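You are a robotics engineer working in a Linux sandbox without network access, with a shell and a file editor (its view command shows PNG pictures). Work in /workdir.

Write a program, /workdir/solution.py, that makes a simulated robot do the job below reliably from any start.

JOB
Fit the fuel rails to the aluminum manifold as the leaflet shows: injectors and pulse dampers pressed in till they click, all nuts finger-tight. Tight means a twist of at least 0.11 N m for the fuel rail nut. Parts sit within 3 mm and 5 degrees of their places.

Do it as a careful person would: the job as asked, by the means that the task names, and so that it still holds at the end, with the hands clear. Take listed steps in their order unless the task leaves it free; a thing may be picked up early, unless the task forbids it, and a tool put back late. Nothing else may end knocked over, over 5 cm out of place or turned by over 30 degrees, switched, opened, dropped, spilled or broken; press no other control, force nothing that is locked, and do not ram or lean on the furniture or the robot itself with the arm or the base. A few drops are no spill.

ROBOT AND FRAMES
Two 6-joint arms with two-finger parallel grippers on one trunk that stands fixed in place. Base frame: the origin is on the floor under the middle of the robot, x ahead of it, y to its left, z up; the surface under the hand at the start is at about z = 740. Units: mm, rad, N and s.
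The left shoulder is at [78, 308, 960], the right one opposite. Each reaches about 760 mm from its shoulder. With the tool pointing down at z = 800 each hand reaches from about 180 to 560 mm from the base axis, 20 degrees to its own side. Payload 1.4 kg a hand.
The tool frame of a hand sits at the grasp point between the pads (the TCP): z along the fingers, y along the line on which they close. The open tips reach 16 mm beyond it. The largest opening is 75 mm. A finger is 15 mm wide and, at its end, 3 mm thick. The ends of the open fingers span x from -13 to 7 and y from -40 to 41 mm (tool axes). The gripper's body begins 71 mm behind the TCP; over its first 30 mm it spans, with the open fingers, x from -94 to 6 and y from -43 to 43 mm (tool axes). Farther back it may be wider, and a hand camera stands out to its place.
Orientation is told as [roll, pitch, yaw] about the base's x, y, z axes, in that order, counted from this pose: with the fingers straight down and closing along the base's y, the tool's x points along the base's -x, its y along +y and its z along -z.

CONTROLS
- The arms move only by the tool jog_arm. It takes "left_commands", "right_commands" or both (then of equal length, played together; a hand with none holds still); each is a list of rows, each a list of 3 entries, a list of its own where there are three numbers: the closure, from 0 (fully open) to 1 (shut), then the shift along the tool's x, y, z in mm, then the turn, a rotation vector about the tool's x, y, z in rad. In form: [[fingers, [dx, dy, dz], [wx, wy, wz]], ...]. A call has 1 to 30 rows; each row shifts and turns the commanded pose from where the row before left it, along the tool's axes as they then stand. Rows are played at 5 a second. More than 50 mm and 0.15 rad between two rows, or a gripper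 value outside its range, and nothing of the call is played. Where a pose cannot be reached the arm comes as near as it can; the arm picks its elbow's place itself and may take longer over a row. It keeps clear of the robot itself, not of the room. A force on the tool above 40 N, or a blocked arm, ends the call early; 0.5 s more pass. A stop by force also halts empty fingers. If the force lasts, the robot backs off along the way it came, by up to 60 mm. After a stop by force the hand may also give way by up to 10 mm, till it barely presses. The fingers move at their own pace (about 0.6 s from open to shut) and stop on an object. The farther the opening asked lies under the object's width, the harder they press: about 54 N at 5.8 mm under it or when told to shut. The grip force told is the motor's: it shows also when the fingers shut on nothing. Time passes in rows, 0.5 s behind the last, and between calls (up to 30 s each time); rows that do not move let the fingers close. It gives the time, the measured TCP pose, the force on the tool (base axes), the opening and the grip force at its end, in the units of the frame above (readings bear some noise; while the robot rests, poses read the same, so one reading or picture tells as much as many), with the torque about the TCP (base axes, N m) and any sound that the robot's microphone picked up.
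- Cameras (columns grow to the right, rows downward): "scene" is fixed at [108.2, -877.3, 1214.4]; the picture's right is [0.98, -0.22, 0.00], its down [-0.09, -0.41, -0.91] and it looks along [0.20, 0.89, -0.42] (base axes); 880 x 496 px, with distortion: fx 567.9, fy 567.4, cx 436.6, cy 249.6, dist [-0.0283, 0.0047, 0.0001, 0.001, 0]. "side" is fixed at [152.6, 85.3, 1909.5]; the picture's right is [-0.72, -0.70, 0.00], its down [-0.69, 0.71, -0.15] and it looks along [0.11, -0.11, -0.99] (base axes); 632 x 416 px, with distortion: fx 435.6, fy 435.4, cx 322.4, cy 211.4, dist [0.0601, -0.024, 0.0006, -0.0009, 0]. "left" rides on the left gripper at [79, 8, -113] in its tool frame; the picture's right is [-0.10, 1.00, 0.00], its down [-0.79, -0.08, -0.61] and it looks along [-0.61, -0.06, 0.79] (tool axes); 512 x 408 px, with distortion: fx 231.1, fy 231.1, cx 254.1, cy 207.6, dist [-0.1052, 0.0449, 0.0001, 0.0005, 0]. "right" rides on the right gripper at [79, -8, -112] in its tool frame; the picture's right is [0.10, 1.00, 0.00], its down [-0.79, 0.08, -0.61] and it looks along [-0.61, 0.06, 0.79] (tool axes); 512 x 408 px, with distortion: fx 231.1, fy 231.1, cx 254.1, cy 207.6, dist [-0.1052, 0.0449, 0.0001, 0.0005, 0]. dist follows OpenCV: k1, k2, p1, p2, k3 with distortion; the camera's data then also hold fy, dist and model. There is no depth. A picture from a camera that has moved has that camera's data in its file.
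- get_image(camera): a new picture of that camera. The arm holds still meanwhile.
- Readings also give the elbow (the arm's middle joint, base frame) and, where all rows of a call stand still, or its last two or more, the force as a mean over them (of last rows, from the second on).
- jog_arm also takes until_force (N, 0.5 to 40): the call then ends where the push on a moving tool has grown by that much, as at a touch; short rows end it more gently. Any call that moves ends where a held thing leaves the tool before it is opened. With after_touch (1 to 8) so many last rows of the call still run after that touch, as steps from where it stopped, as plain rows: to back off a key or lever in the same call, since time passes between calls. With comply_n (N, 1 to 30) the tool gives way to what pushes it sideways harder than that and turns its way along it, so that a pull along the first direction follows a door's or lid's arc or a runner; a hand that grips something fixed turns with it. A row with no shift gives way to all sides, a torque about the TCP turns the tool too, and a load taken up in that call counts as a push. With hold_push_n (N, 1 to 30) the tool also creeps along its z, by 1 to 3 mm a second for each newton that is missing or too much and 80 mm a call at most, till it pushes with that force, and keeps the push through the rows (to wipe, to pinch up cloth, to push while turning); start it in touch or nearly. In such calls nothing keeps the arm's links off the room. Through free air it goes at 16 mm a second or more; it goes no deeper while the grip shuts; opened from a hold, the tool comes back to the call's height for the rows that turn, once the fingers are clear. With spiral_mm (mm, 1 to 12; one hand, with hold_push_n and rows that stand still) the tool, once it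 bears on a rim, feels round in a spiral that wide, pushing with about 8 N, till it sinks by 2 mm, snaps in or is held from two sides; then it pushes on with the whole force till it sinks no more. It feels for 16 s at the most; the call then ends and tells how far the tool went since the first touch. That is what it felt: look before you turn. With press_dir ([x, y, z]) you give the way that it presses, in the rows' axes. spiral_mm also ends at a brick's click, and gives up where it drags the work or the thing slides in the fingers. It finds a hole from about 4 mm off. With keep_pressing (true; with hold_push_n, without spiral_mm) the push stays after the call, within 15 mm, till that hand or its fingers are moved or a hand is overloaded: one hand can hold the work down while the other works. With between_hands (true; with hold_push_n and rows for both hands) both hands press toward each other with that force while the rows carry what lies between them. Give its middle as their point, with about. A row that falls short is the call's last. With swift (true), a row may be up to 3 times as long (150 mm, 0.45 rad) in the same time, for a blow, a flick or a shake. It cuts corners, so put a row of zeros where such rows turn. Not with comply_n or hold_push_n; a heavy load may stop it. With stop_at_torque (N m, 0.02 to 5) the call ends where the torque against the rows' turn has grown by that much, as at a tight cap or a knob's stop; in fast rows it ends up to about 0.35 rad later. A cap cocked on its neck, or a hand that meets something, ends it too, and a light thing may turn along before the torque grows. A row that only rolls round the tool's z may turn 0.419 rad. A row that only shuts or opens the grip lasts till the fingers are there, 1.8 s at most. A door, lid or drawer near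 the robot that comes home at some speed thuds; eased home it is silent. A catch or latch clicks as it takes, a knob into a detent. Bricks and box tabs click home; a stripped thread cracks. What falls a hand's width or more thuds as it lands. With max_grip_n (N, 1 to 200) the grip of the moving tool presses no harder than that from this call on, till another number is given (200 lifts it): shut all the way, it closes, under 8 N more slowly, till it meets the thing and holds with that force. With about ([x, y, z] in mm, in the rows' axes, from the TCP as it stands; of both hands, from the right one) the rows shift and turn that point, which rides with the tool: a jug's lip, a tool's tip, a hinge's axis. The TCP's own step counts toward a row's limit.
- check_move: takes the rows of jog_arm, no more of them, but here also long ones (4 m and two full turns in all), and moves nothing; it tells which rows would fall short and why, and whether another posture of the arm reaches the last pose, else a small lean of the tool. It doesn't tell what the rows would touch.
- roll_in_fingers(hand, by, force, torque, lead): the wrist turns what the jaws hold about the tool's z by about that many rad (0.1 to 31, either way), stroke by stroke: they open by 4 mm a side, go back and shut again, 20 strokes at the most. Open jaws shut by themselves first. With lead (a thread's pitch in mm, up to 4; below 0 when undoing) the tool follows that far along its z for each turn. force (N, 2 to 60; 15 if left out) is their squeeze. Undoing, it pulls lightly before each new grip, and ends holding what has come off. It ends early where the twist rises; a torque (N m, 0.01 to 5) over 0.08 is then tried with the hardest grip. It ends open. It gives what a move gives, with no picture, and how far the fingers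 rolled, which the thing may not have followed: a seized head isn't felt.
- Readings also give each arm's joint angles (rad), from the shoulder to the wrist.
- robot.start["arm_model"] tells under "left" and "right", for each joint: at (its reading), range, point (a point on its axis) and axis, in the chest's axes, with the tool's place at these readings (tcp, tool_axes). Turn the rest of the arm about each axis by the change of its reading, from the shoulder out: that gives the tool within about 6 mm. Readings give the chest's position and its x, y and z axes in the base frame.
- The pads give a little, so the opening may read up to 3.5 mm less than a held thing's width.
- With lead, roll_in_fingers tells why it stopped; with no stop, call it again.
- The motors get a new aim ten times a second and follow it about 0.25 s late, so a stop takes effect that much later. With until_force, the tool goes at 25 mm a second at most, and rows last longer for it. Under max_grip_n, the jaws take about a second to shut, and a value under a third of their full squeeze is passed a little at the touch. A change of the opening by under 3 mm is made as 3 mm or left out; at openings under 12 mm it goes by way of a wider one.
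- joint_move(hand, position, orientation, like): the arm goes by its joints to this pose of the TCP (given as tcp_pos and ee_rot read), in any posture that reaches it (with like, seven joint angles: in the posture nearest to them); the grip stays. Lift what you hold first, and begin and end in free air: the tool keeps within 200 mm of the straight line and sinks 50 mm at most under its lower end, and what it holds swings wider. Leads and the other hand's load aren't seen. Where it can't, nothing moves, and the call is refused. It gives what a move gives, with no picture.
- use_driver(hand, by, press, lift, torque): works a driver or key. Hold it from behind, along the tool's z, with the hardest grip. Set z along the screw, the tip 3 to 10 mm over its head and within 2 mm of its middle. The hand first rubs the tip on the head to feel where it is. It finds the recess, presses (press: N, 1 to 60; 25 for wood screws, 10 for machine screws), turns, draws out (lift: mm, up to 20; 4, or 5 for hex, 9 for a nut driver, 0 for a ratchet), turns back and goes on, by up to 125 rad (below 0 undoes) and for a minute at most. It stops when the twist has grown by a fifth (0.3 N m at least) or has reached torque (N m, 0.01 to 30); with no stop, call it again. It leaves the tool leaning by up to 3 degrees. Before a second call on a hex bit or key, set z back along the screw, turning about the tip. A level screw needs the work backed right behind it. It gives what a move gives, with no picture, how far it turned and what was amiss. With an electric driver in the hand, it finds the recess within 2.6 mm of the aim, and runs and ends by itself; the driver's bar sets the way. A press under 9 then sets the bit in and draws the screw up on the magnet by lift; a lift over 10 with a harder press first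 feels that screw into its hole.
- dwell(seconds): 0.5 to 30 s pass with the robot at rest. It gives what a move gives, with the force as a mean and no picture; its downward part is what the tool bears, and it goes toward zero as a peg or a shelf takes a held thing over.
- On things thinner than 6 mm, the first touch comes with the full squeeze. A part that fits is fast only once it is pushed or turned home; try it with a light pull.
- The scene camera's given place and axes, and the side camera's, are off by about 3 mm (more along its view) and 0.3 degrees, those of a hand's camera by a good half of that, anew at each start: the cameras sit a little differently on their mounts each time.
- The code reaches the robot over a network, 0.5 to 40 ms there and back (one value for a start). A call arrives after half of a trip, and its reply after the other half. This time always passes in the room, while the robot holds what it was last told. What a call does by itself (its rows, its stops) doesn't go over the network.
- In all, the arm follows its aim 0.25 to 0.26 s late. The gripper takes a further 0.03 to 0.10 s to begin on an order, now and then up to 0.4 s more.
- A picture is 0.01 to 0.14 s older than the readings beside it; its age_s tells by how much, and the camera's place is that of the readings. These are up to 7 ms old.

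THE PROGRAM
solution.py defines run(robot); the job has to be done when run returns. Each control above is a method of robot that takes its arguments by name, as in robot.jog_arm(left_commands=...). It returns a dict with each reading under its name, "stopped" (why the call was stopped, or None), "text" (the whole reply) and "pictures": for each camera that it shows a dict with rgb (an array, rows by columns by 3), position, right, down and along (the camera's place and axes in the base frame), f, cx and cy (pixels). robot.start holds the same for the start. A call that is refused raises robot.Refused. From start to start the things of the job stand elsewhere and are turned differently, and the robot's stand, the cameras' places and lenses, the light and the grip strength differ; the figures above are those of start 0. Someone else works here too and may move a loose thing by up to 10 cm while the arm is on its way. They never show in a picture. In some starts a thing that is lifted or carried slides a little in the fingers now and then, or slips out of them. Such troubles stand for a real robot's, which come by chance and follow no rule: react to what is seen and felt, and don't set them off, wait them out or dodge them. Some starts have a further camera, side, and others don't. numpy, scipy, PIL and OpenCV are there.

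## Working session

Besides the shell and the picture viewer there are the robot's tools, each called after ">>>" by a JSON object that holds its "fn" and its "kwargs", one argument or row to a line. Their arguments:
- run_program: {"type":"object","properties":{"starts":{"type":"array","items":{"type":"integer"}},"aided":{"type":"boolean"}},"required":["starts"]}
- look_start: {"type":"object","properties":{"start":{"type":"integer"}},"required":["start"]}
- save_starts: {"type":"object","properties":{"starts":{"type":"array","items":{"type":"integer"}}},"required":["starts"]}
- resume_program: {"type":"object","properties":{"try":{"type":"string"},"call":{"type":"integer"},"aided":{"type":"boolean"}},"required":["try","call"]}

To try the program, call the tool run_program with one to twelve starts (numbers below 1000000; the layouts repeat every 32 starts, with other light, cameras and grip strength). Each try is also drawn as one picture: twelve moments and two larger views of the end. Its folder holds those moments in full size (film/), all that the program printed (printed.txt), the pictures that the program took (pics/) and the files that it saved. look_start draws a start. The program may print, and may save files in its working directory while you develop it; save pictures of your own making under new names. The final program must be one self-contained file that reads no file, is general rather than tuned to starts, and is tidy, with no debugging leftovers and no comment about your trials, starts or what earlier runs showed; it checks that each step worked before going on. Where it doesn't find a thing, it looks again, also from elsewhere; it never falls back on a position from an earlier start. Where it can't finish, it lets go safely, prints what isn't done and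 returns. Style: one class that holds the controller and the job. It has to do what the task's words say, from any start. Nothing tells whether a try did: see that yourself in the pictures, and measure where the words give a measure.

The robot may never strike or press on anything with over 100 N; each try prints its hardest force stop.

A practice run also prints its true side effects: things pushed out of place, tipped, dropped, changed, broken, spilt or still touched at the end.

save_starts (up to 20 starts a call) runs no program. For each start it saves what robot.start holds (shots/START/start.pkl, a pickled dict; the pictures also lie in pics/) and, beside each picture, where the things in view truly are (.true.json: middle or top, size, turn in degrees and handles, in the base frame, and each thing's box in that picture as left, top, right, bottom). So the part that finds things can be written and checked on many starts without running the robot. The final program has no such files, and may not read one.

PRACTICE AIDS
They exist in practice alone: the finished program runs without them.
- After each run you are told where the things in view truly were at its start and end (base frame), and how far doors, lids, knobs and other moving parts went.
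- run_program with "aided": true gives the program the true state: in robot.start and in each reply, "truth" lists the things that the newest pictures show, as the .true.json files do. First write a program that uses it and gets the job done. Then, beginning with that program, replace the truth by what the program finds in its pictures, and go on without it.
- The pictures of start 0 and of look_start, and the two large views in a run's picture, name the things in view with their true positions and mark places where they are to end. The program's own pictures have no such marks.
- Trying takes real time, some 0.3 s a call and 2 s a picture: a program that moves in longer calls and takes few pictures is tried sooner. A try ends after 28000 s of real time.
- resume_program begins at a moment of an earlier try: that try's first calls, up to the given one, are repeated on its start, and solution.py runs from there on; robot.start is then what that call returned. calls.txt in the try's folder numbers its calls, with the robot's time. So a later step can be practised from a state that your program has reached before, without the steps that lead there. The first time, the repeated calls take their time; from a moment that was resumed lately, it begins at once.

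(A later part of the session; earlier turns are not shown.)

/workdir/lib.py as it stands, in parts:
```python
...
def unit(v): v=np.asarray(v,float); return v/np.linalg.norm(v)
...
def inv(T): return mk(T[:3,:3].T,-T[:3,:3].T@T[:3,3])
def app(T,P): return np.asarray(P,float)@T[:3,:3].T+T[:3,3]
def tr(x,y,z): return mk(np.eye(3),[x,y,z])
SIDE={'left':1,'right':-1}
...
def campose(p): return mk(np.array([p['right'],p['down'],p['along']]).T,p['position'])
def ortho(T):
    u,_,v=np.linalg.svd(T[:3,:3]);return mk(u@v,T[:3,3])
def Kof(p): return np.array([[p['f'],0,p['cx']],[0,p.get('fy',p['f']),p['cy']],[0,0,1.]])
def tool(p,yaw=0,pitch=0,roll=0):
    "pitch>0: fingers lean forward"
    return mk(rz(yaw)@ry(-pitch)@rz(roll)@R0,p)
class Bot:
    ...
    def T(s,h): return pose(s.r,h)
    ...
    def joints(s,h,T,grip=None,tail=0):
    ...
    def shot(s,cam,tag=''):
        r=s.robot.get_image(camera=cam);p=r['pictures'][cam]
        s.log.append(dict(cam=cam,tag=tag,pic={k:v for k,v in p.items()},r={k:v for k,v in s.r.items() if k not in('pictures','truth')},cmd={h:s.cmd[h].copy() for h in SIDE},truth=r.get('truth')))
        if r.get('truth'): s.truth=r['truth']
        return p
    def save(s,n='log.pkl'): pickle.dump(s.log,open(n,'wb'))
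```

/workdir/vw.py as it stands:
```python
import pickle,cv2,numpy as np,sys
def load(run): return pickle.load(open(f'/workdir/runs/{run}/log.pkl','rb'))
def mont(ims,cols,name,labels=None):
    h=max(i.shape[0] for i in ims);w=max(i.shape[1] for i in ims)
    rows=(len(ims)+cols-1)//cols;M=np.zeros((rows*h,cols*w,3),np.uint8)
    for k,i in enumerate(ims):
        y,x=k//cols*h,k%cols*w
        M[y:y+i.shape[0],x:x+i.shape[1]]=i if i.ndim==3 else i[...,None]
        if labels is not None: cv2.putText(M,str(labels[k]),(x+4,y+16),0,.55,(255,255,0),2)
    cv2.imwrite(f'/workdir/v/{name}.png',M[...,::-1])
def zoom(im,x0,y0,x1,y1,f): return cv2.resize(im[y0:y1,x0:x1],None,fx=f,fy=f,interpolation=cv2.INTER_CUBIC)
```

View /workdir/v/a.png

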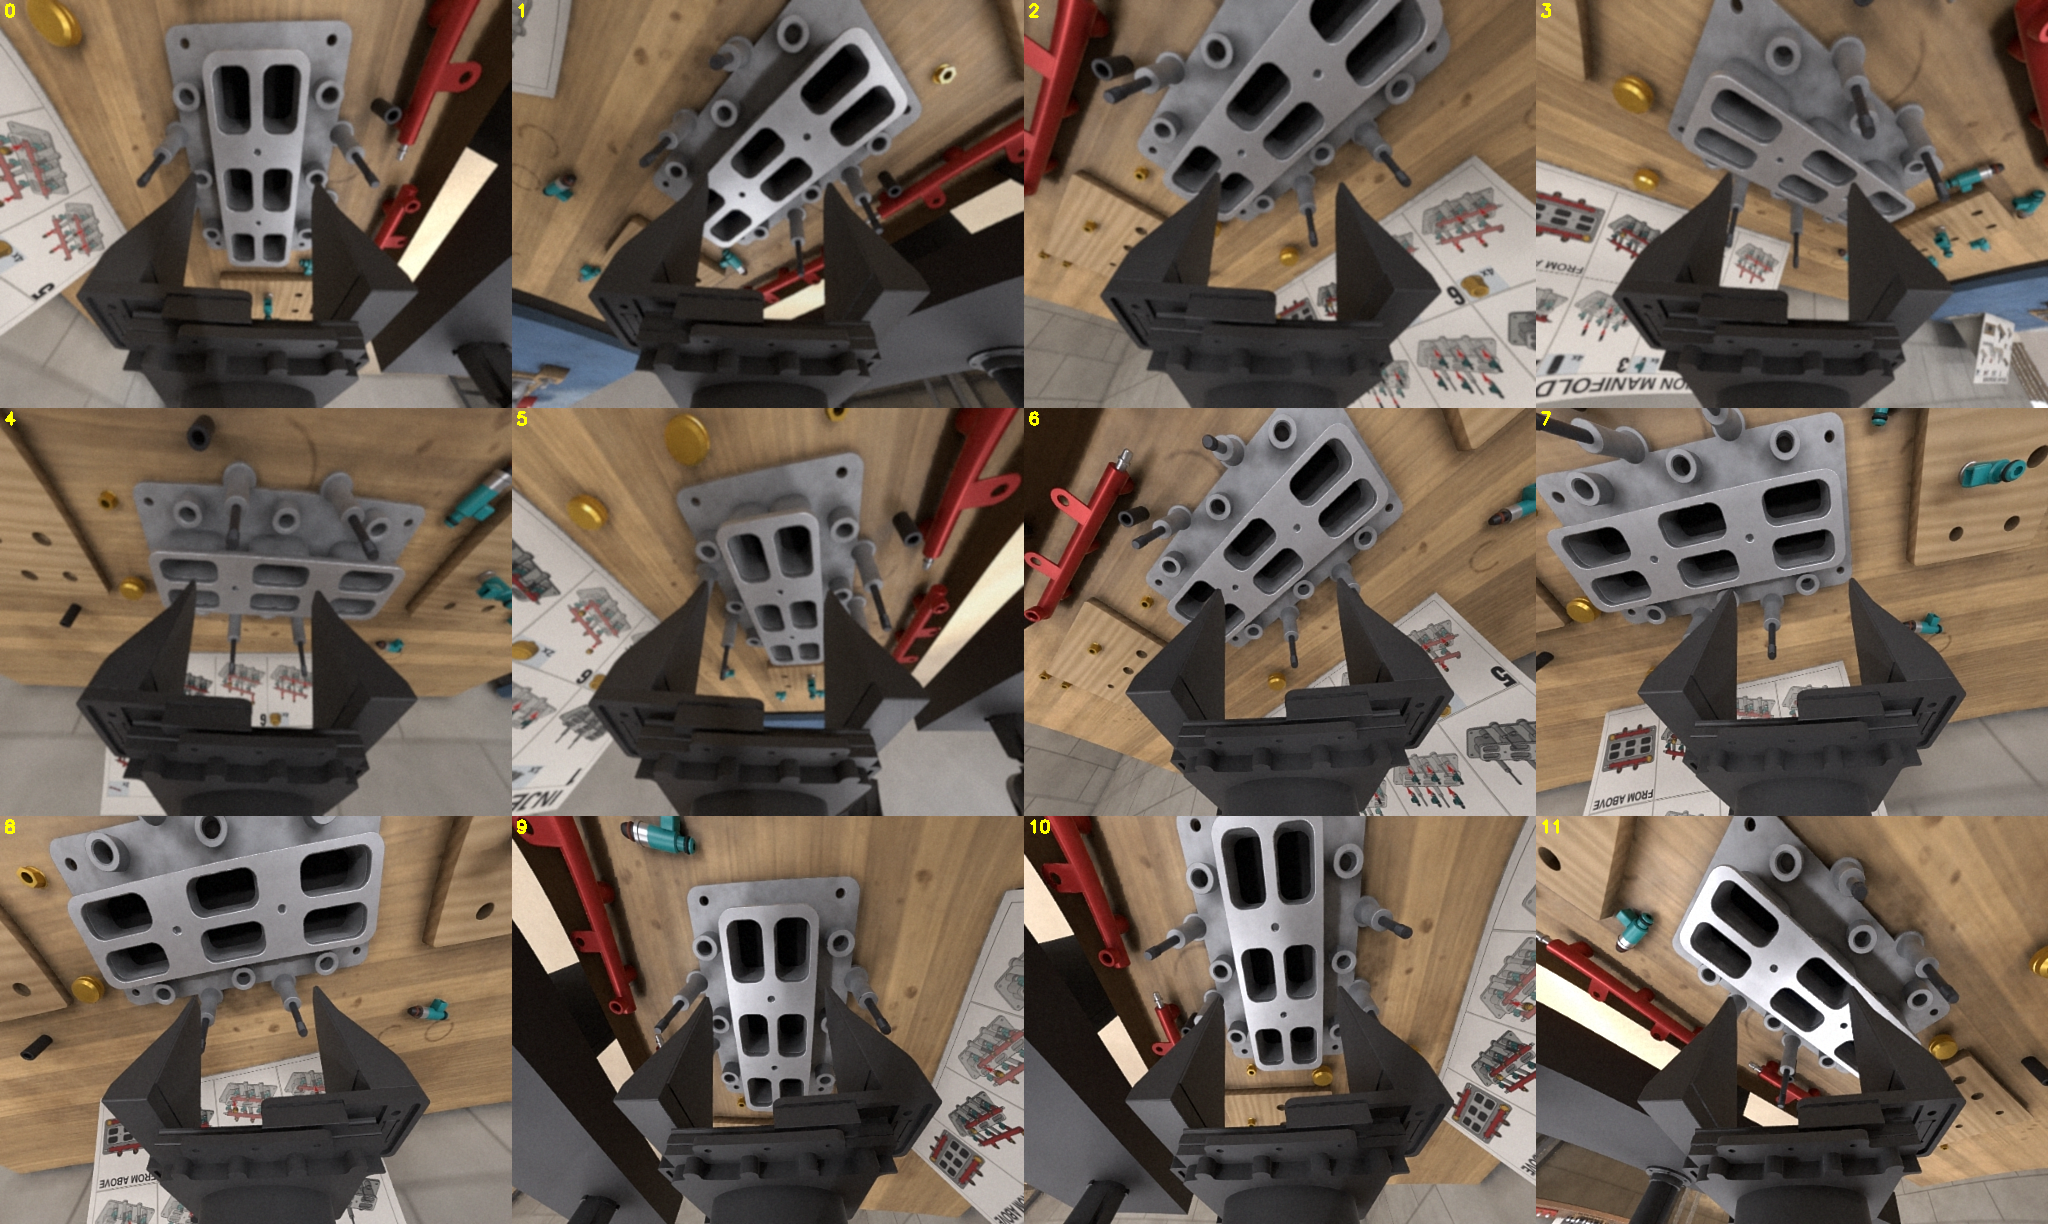

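View /workdir/v/b.png

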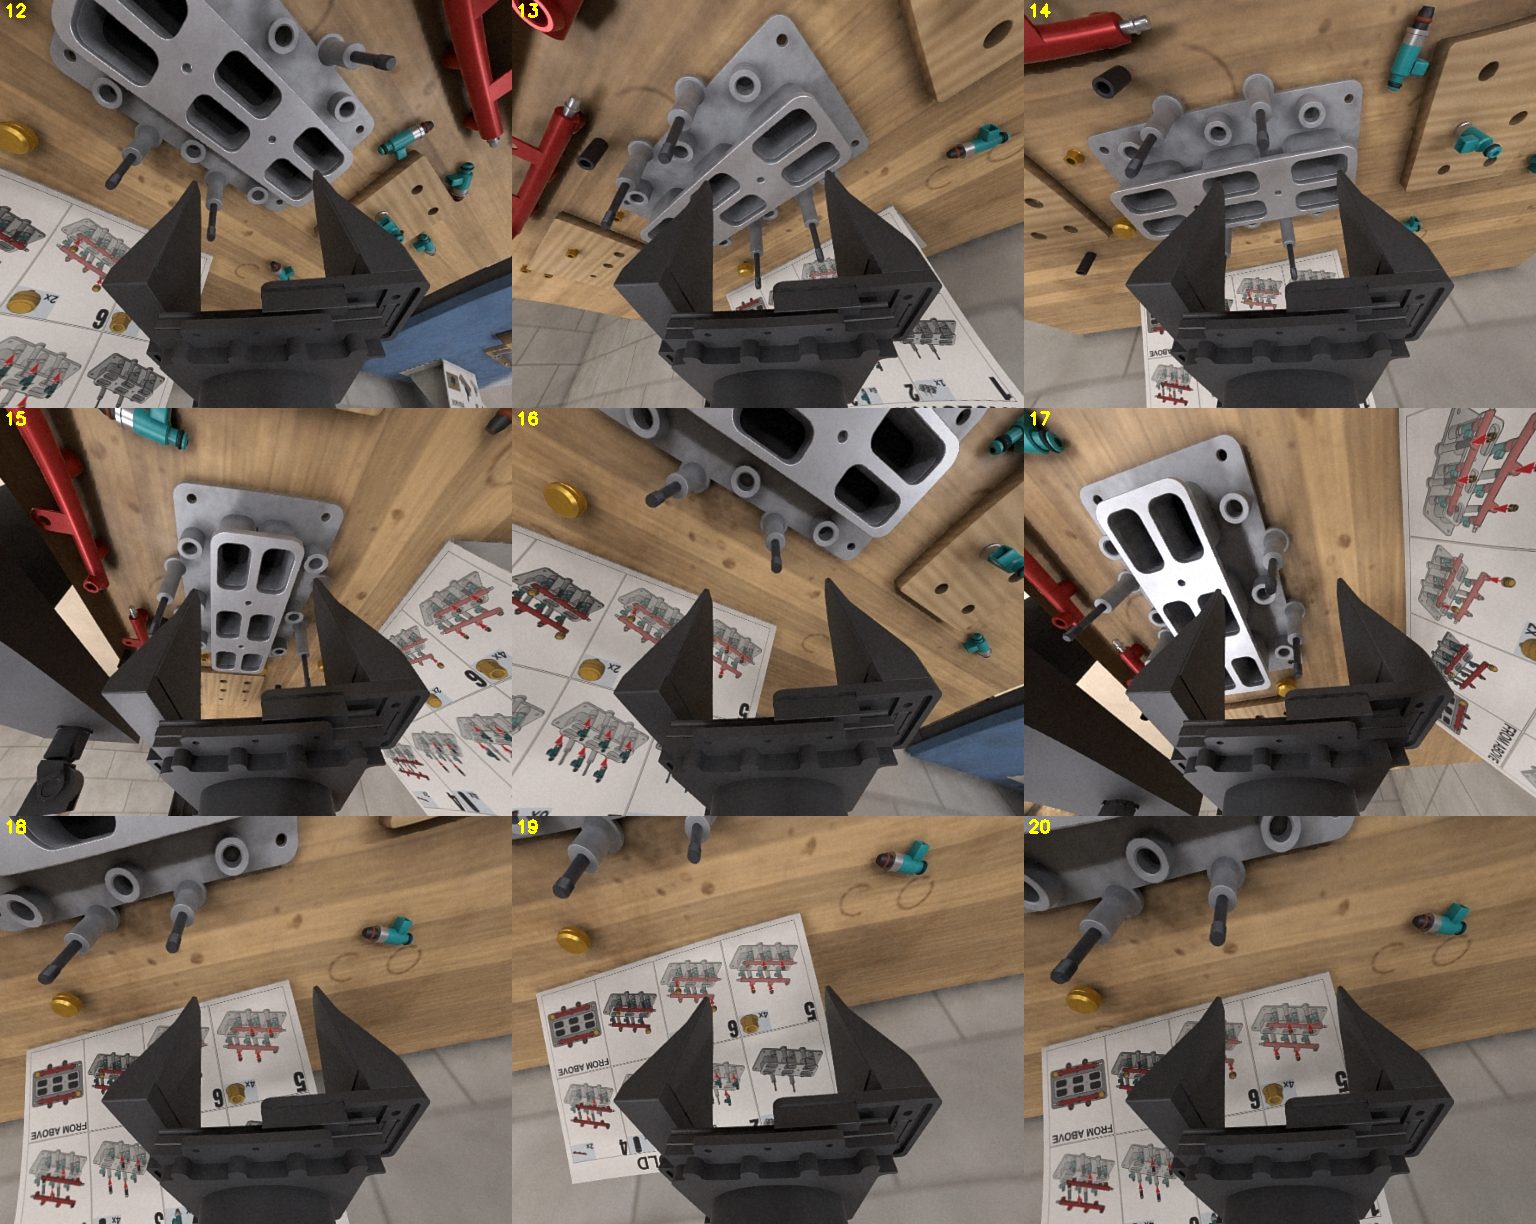

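```bash
cd /workdir; cat >> lib.py <<'E'
class Cam:
    def __init__(s,p,T=None):
        s.K=Kof(p);s.d=np.array(p['dist'],float);s.T=ortho(campose(p)) if T is None else T;s.rgb=p['rgb']
    def proj(s,P):
        X=app(inv(s.T),P);x=X[...,0]/X[...,2];y=X[...,1]/X[...,2];r=x*x+y*y;k1,k2,p1,p2,k3=s.d;g=1+r*(k1+r*(k2+r*k3))
        return np.stack([(x*g+2*p1*x*y+p2*(r+2*x*x))*s.K[0,0]+s.K[0,2],(y*g+p1*(r+2*y*y)+2*p2*x*y)*s.K[1,1]+s.K[1,2]],-1)
    def ray(s,uv):
        uv=np.asarray(uv,float);n=cv2.undistortPointsIter(uv.reshape(-1,1,2),s.K,s.d,None,None,(3,30,1e-8)).reshape(-1,2)
        d=np.c_[n,np.ones(len(n))]@s.T[:3,:3].T;d/=np.linalg.norm(d,axis=1)[:,None];return d.reshape(uv.shape[:-1]+(3,))
    def atz(s,uv,z):
        d=s.ray(uv);return s.T[:3,3]+d*((z-s.T[2,3])/d[...,2:3])
def triang(cs,uvs):
    A=np.zeros((3,3));b=np.zeros(3)
    for c,u in zip(cs,uvs):
        d=c.ray(u);M=np.eye(3)-np.outer(d,d);A+=M;b+=M@c.T[:3,3]
    return np.linalg.solve(A,b)
E
python3 -c "
from lib import *
s=pickle.load(open('shots/0/start.pkl','rb'))
a,b=Cam(s['pictures']['scene']),Cam(s['pictures']['side'])
print(triang([a,b],[(636,101),(88,122)]),triang([a,b],[(561,227),(177,184)]),triang([a,b],[(689,327),(277,72)]),a.atz((689,327),741))
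print('dampers',a.atz((540,298),758),a.atz((601,283),758))
"
```

```text
[ 755.09  190.19 1005.51] [615.93 175.12 747.95] [ 647.41 -240.65  746.93] [ 652.79 -232.85  741.  ]
dampers [ 448.84 -124.09  758.  ] [570.96 -97.92 758.  ]
```

```bash
cd /workdir; cat > solution.py <<'E'
import sys; sys.path.insert(0,'/workdir')
from lib import *
def run(robot):
    sys.stdout=open('out.txt','w')
    b=Bot(robot)
    o=np.array([616,175,748.]);u=unit([.075,-.997,0]);v=unit([.47,.035,.88]);n=np.cross(u,v)
    def go(h,T,tag):
        if b.joints(h,T,tail=1) is not None: b.shot(h,tag)
    for h,ps in (('left',[(155,185),(50,60),(155,60),(260,60)]),('right',[(260,185),(365,185),(365,60),(260,60)])):
        s=SIDE[h]
        b.joints(h,tool([450,s*150,950],-s*.3,.6))
        for a,c in ps:
            for pit,up in ((1.25,15),(1.0,0)):
                go(h,tool(o+u*a+v*(c+40+up)+n*50,0.07,pit),f'leaf{a},{c}')
        b.joints(h,tool([450,s*150,950],-s*.3,.6))
        b.joints(h,tool([330,s*330,900]))
    def orbit(h,c,tag,z=35,angs=(-1.7,-.85,0,.85,1.7),pits=(0,)):
        c=np.array(c,float);az=np.arctan2(c[1]-300*SIDE[h],c[0]-60)
        b.joints(h,tool(c+[0,0,120],az))
        for pit in pits:
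          for a in angs:
            T=tool(c+[0,0,z],az,pit,a)@tr(-15,0,0)
            go(h,T,tag)
        b.joints(h,tool(c+[0,0,120],az))
    orbit('left',[385,305,800],'injup',z=40,pits=(0,.5))
    orbit('left',[278,370,749],'inj',z=35)
    orbit('left',[370,472,749],'inj2',z=35,pits=(0,.6))
    b.joints('left',tool([300,300,900]))
    orbit('left',[230,230,775],'rail',z=45,angs=(0,-.8,-1.5))
    b.joints('left',tool([330,330,900]))
    orbit('right',[319,-246,761],'nut',z=30,pits=(0,.6))
    orbit('right',[449,-124,770],'damper',z=40,angs=(-.8,0,.8),pits=(0,.5))
    orbit('right',[511,-248,770],'spacer',z=30,angs=(-.8,0,.8),pits=(.5,))
    orbit('right',[260,-170,775],'rail',z=50,angs=(0,-.8,.8,-1.5))
    b.save()
E
```

```text
(no output)
```

>>> {"fn": "run_program", "kwargs": {
  "starts": [0]
}}

```text
start 0: the program ran to its end; ended at 190 s after 154 calls; force stops 0; side effects: none; picture: runs/006_start0/film.png
truly, at the start (base frame, mm): rail spacer middle [225.0, -273.0, 758.0], turned 24.0 degrees; rail spacer middle [182.0, -139.0, 758.0], turned -68.0 degrees; rail spacer middle [273.0, -24.0, 758.0], turned 93.0 degrees; rail spacer middle [511.0, -248.0, 758.0], turned 125.0 degrees; fuel rail middle [210.0, 196.0, 761.0], turned -94.0 degrees; fuel rail middle [230.0, -103.0, 761.0], turned -90.0 degrees; fuel injector middle [480.0, 485.0, 749.0], turned -16.0 degrees; fuel injector middle [571.0, 298.0, 749.0], turned 160.0 degrees; fuel injector middle [303.0, 241.0, 749.0], turned 75.0 degrees; fuel injector middle [385.0, 305.0, 780.0], turned -90.0 degrees; fuel injector middle [278.0, 370.0, 749.0], turned -32.0 degrees; fuel injector middle [370.0, 472.0, 749.0], turned -8.0 degrees; fuel rail nut middle [280.0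, -394.0, 745.0], turned -89.0 degrees; fuel rail nut middle [319.0, -246.0, 761.0], turned -76.0 degrees; fuel rail nut middle [314.0, -395.0, 745.0], turned -66.0 degrees; fuel rail nut middle [337.0, -125.0, 745.0], turned -96.0 degrees
truly, at the end (base frame, mm): rail spacer middle [225.0, -273.0, 758.0], turned 24.0 degrees; rail spacer middle [182.0, -139.0, 758.0], turned -68.0 degrees; rail spacer middle [294.0, -36.0, 758.0], turned 93.0 degrees; rail spacer middle [511.0, -248.0, 758.0], turned 125.0 degrees; fuel rail middle [210.0, 196.0, 761.0], turned -94.0 degrees; fuel rail middle [234.0, -105.0, 761.0], turned -112.0 degrees; fuel injector middle [480.0, 485.0, 749.0], turned -16.0 degrees; fuel injector middle [571.0, 298.0, 749.0], turned 160.0 degrees; fuel injector middle [303.0, 241.0, 749.0], turned 75.0 degrees; fuel injector middle [384.0, 304.0, 780.0], turned -90.0 degrees; fuel injector middle [278.0, 370.0, 749.0], turned -32.0 degrees; fuel injector middle [377.0, 480.0, 749.0], turned -24.0 degrees; fuel rail nut middle [280.0, -394.0, 745.0], turned -89.0 degrees; fuel rail nut middle [330.0, -290.0, 749.0], turned 85.0 degrees; fuel rail nut middle [314.0, -397.0, 745.0], turned -65.0 degrees; fuel rail nut middle [317.0, -155.0, 745.0], turned -125.0 degrees
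```

```bash
cd /workdir; cat runs/006_start0/out.txt; python3 -c "
from vw import *
L=load('006_start0');print([(i,l['tag']) for i,l in enumerate(L)])
idx=[i for i,l in enumerate(L) if l['tag'].startswith('leaf')];mont([L[i]['pic']['rgb'][:300,60:450][::-1,::-1] for i in idx],4,'a',idx)
"
```

```text
no ik [689.61  25.02 969.95]
no ik [638.63 -84.07 859.76]
[(0, 'leaf155,185'), (1, 'leaf50,60'), (2, 'leaf50,60'), (3, 'leaf155,60'), (4, 'leaf155,60'), (5, 'leaf260,60'), (6, 'leaf260,185'), (7, 'leaf260,185'), (8, 'leaf365,185'), (9, 'leaf365,185'), (10, 'leaf365,60'), (11, 'leaf365,60'), (12, 'leaf260,60'), (13, 'leaf260,60'), (14, 'injup'), (15, 'injup'), (16, 'injup'), (17, 'injup'), (18, 'injup'), (19, 'injup'), (20, 'injup'), (21, 'injup'), (22, 'injup'), (23, 'injup'), (24, 'inj'), (25, 'inj'), (26, 'inj'), (27, 'inj'), (28, 'inj'), (29, 'inj2'), (30, 'inj2'), (31, 'inj2'), (32, 'inj2'), (33, 'inj2'), (34, 'inj2'), (35, 'inj2'), (36, 'inj2'), (37, 'inj2'), (38, 'inj2'), (39, 'rail'), (40, 'rail'), (41, 'rail'), (42, 'nut'), (43, 'nut'), (44, 'nut'), (45, 'nut'), (46, 'nut'), (47, 'nut'), (48, 'nut'), (49, 'nut'), (50, 'nut'), (51, 'nut'), (52, 'damper'), (53, 'damper'), (54, 'damper'), (55, 'damper'), (56, 'damper'), (57, 'damper'), (58, 'spacer'), (59, 'spacer'), (60, 'spacer'), (61, 'rail'), (62, 'rail'), (63, 'rail'), (64, 'rail')]
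```

View /workdir/v/a.png

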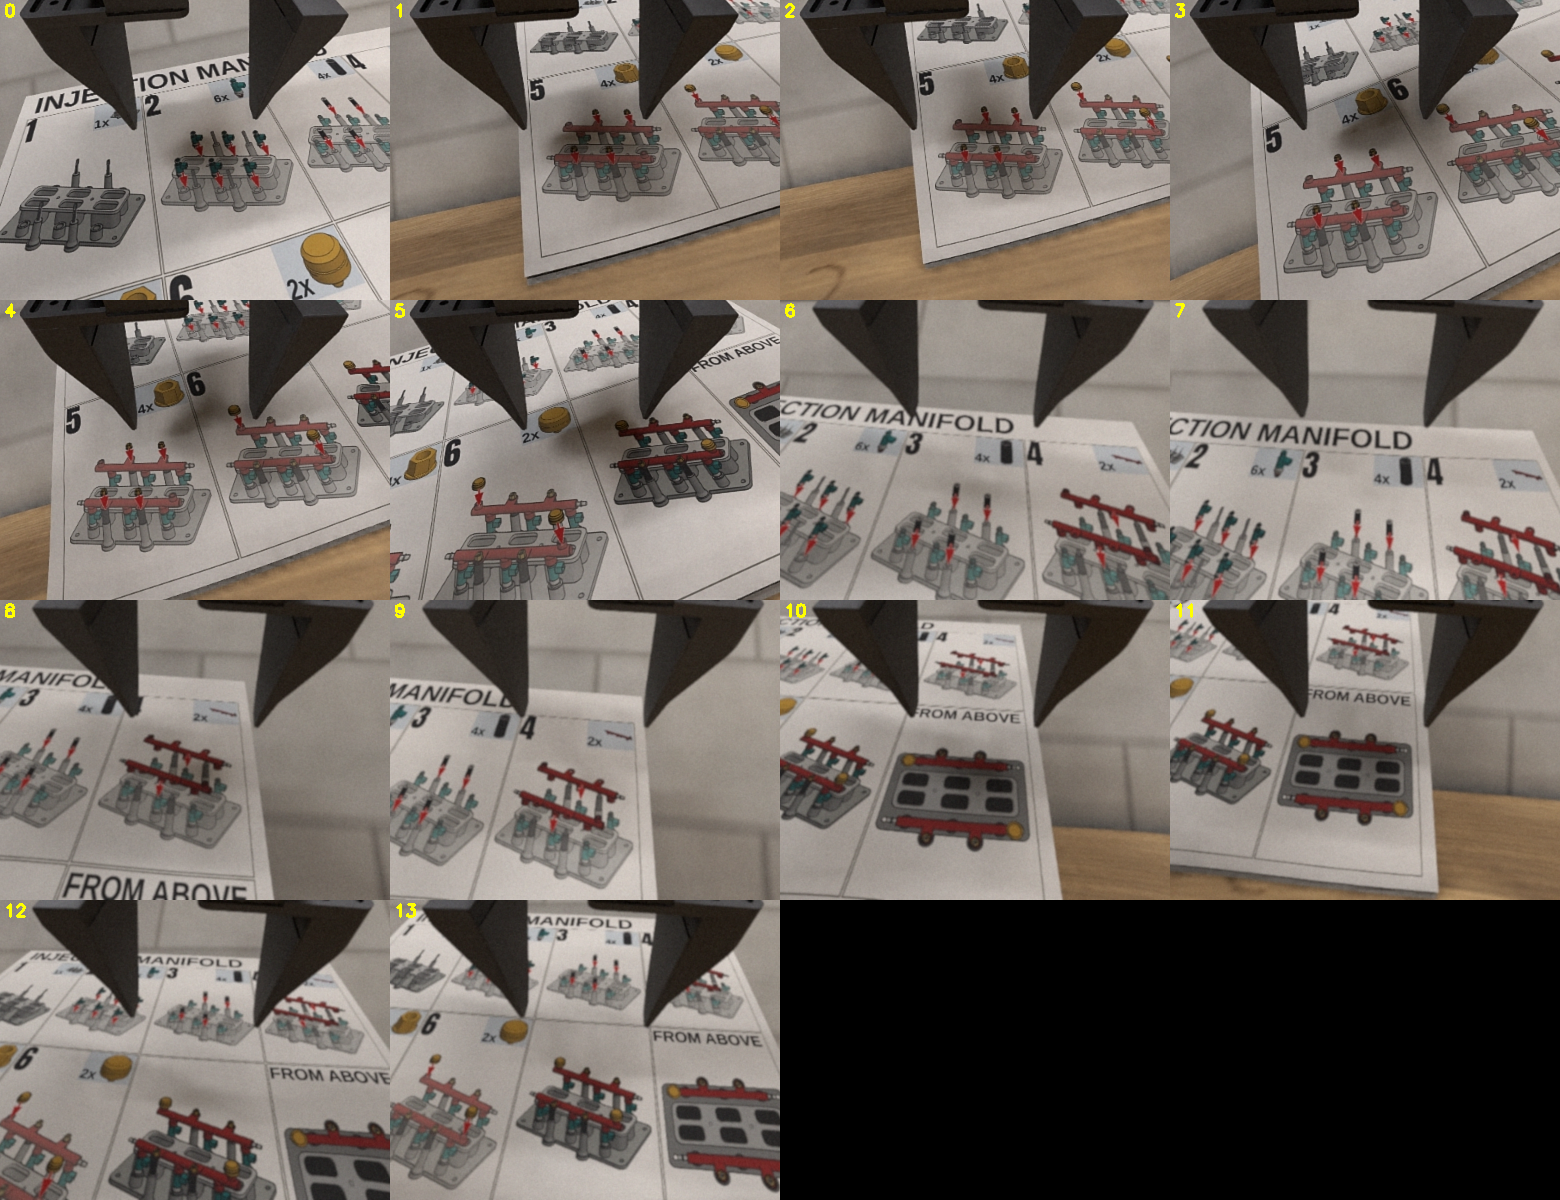

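```bash
cd /workdir; python3 -c "
from vw import *
L=load('006_start0')
g=lambda i:L[i]['pic']['rgb'][:300,60:450][::-1,::-1].copy()
mont([zoom(g(0),150,110,300,225,5),zoom(g(3),100,140,280,285,4),zoom(g(5),210,95,370,215,5),zoom(g(10),85,135,260,260,4.5)],2,'a')
idx=[14,15,16,17,18,19,20,21,22,23,24,25,26,27,28,29,30,31,32,33]
mont([zoom(L[i]['pic']['rgb'],180,60,340,230,2.4) for i in idx],5,'b',idx)
"
```

```text
(no output)
```

View /workdir/v/a.png

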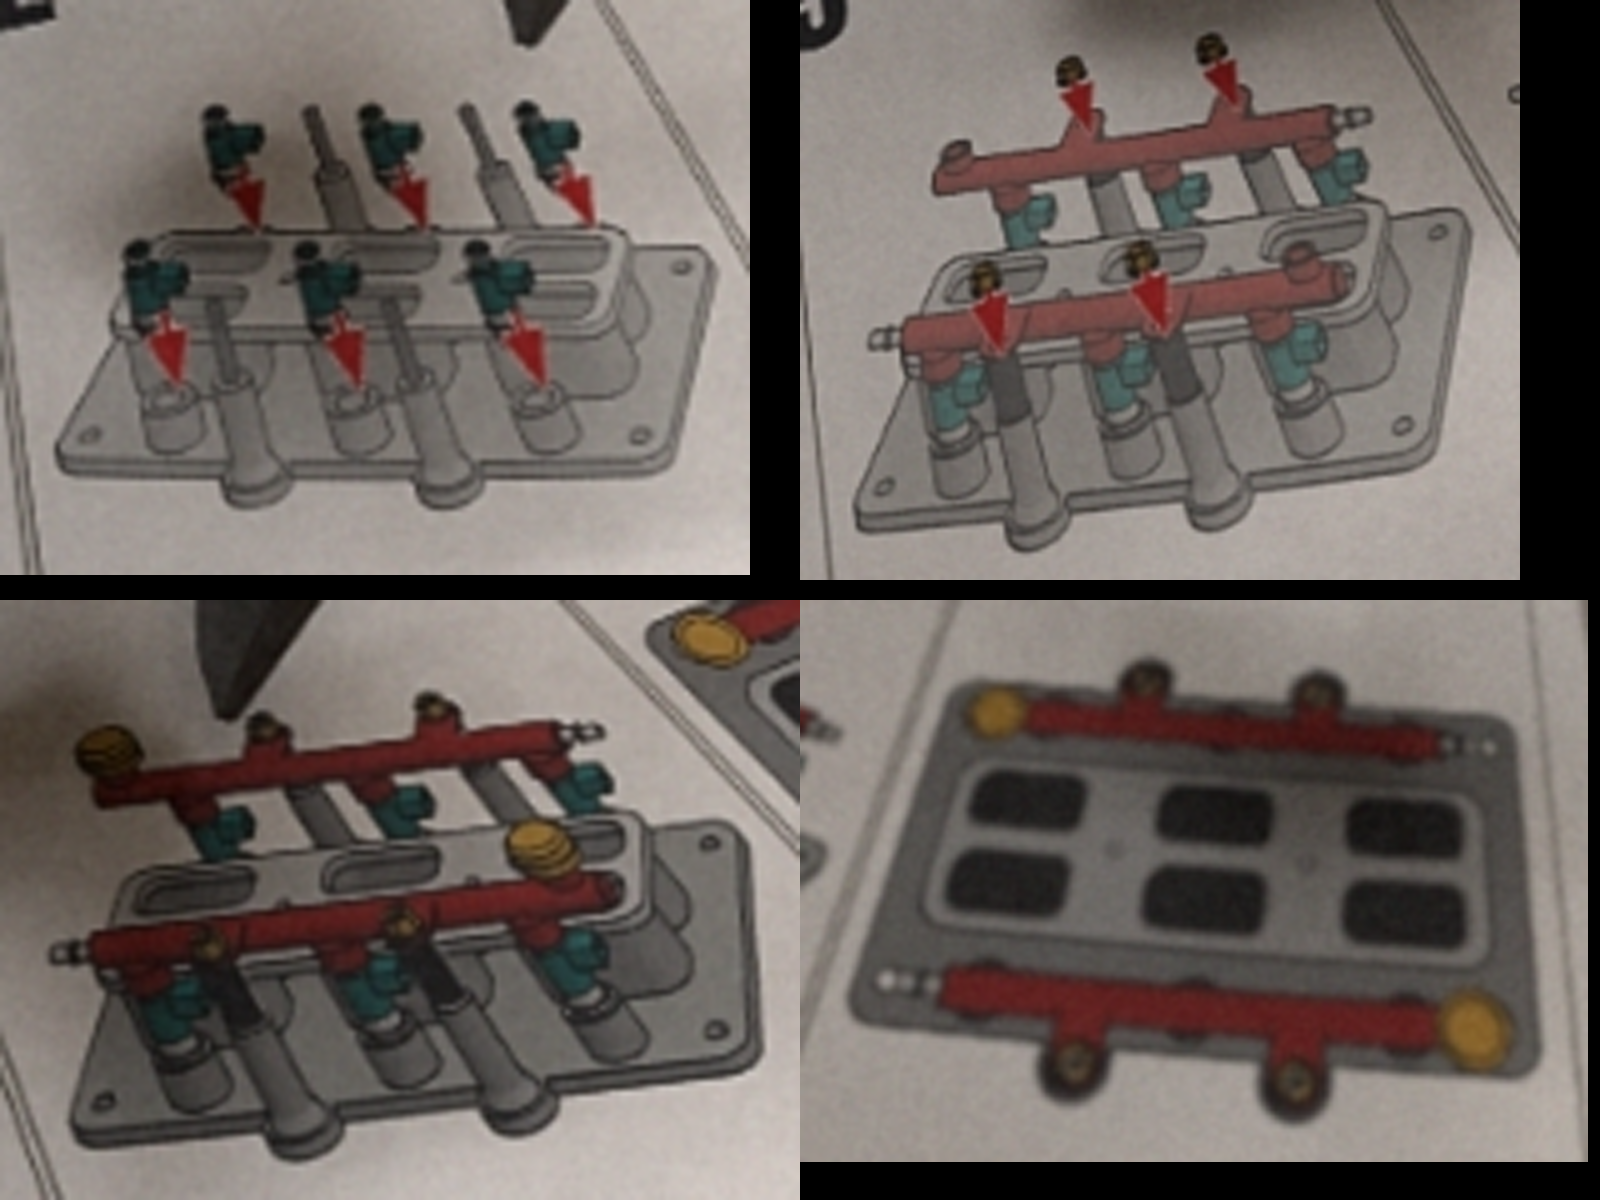

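View /workdir/v/b.png

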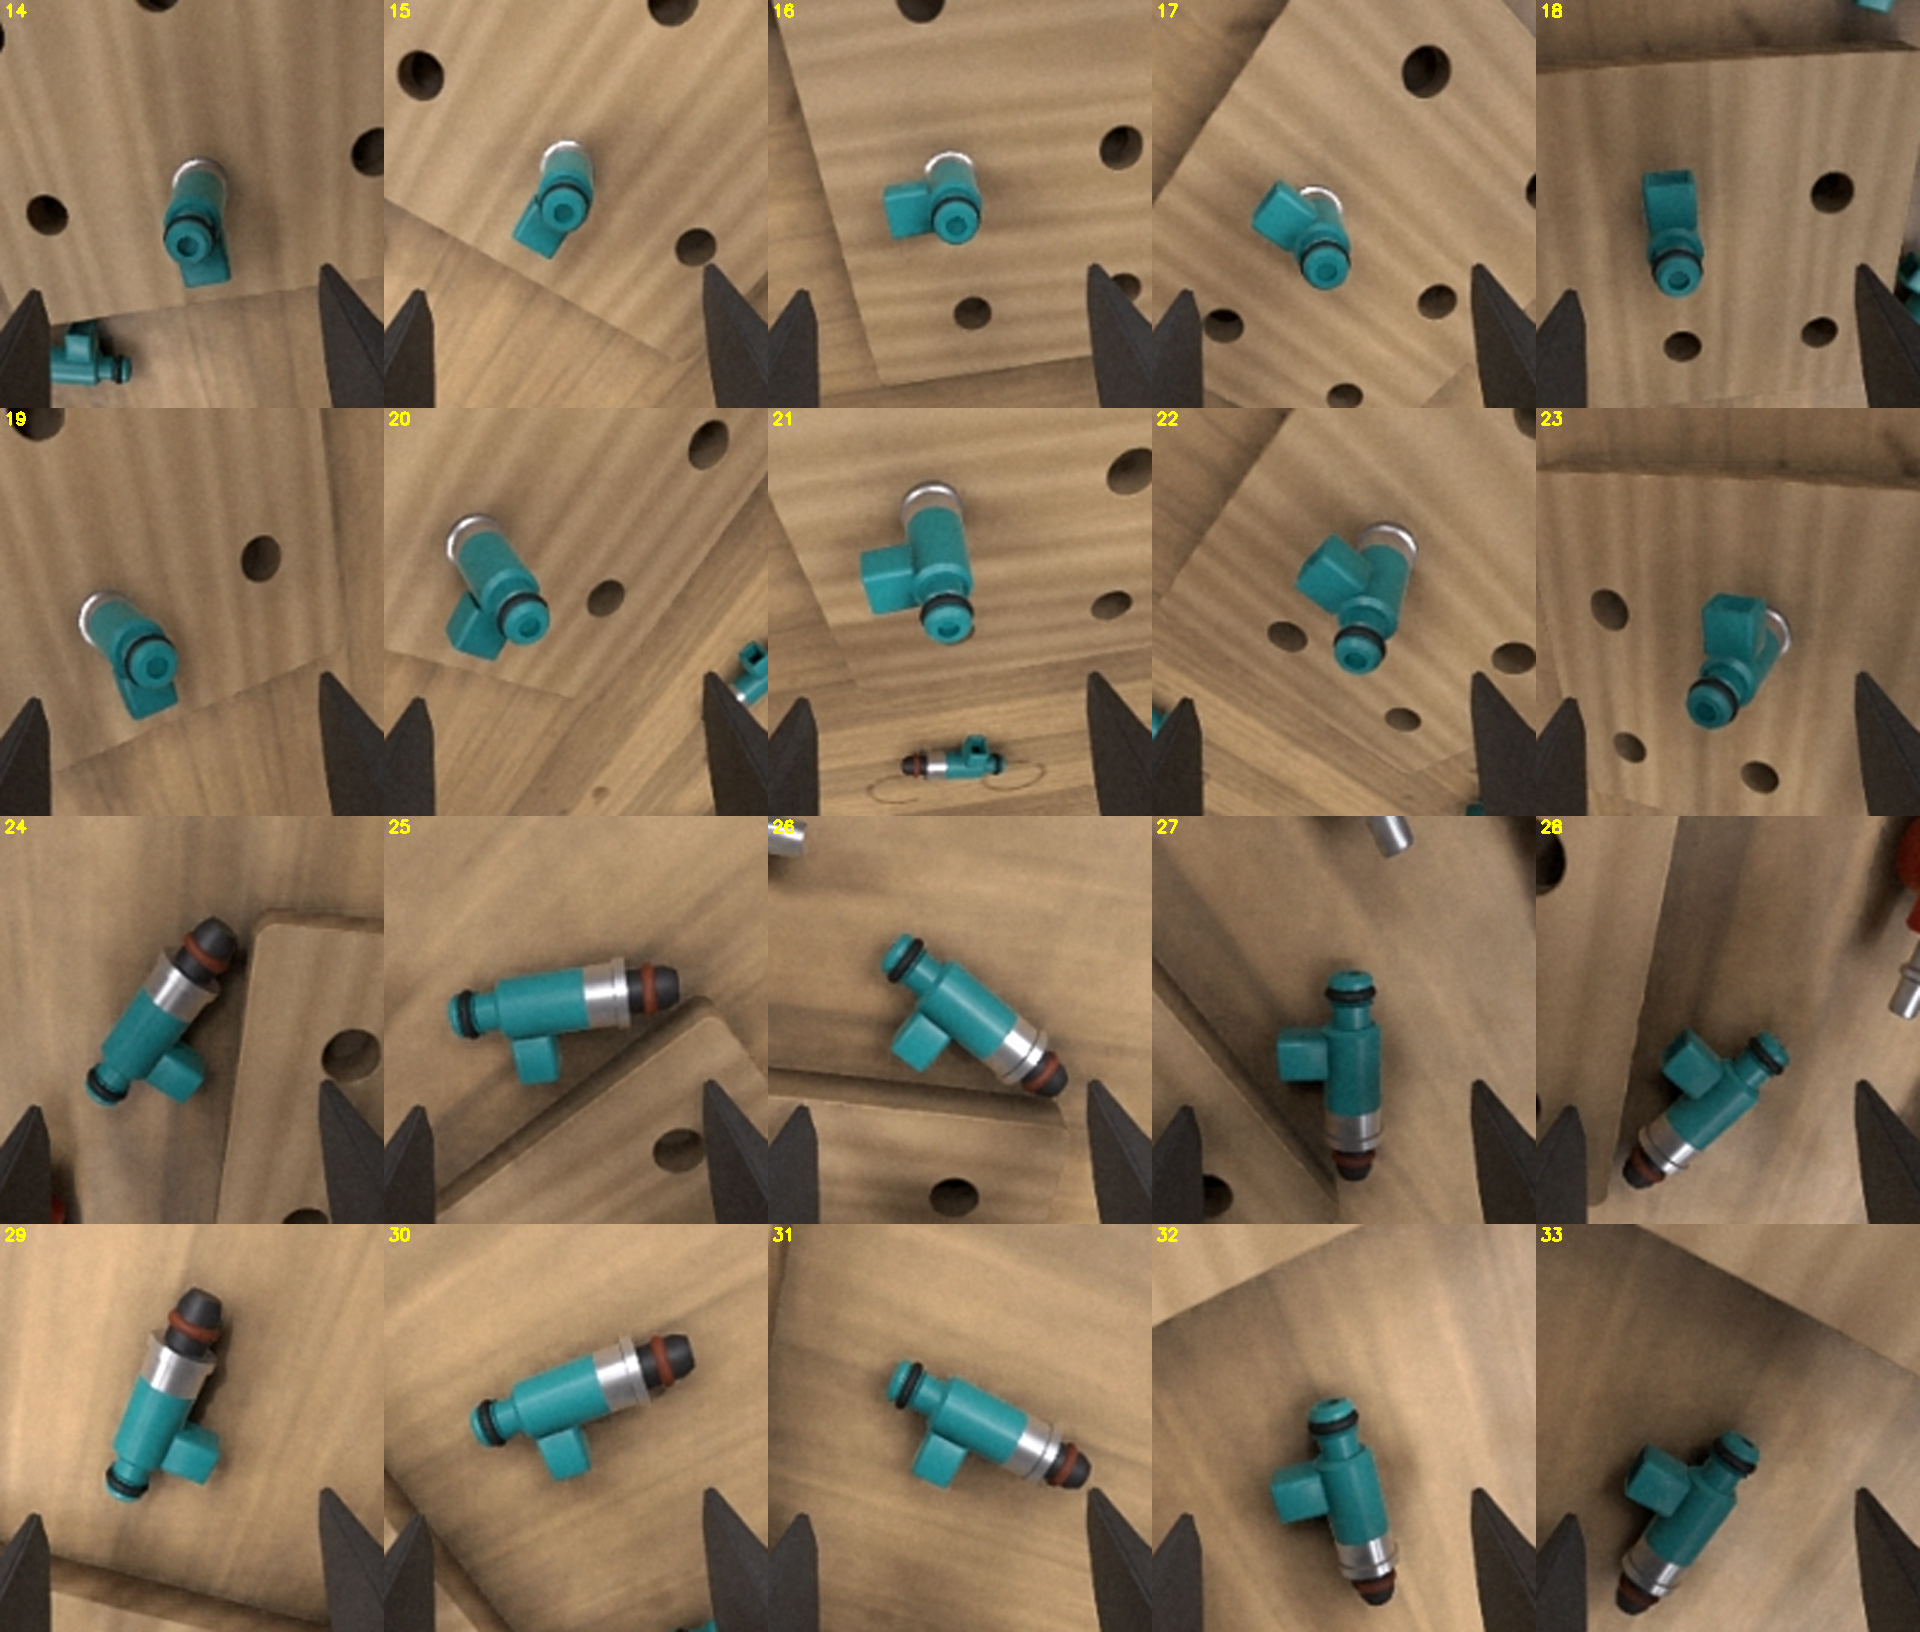

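```bash
cd /workdir; python3 -c "
from vw import *
L=load('006_start0')
idx=[42,44,46,47,49,52,53,55,56,59]
mont([zoom(L[i]['pic']['rgb'],200,90,320,220,3) for i in idx],5,'b',idx)
idx=[39,40,41,61,63,64]
mont([L[i]['pic']['rgb'][:300] for i in idx],3,'a',idx)
"
```

```text
(no output)
```

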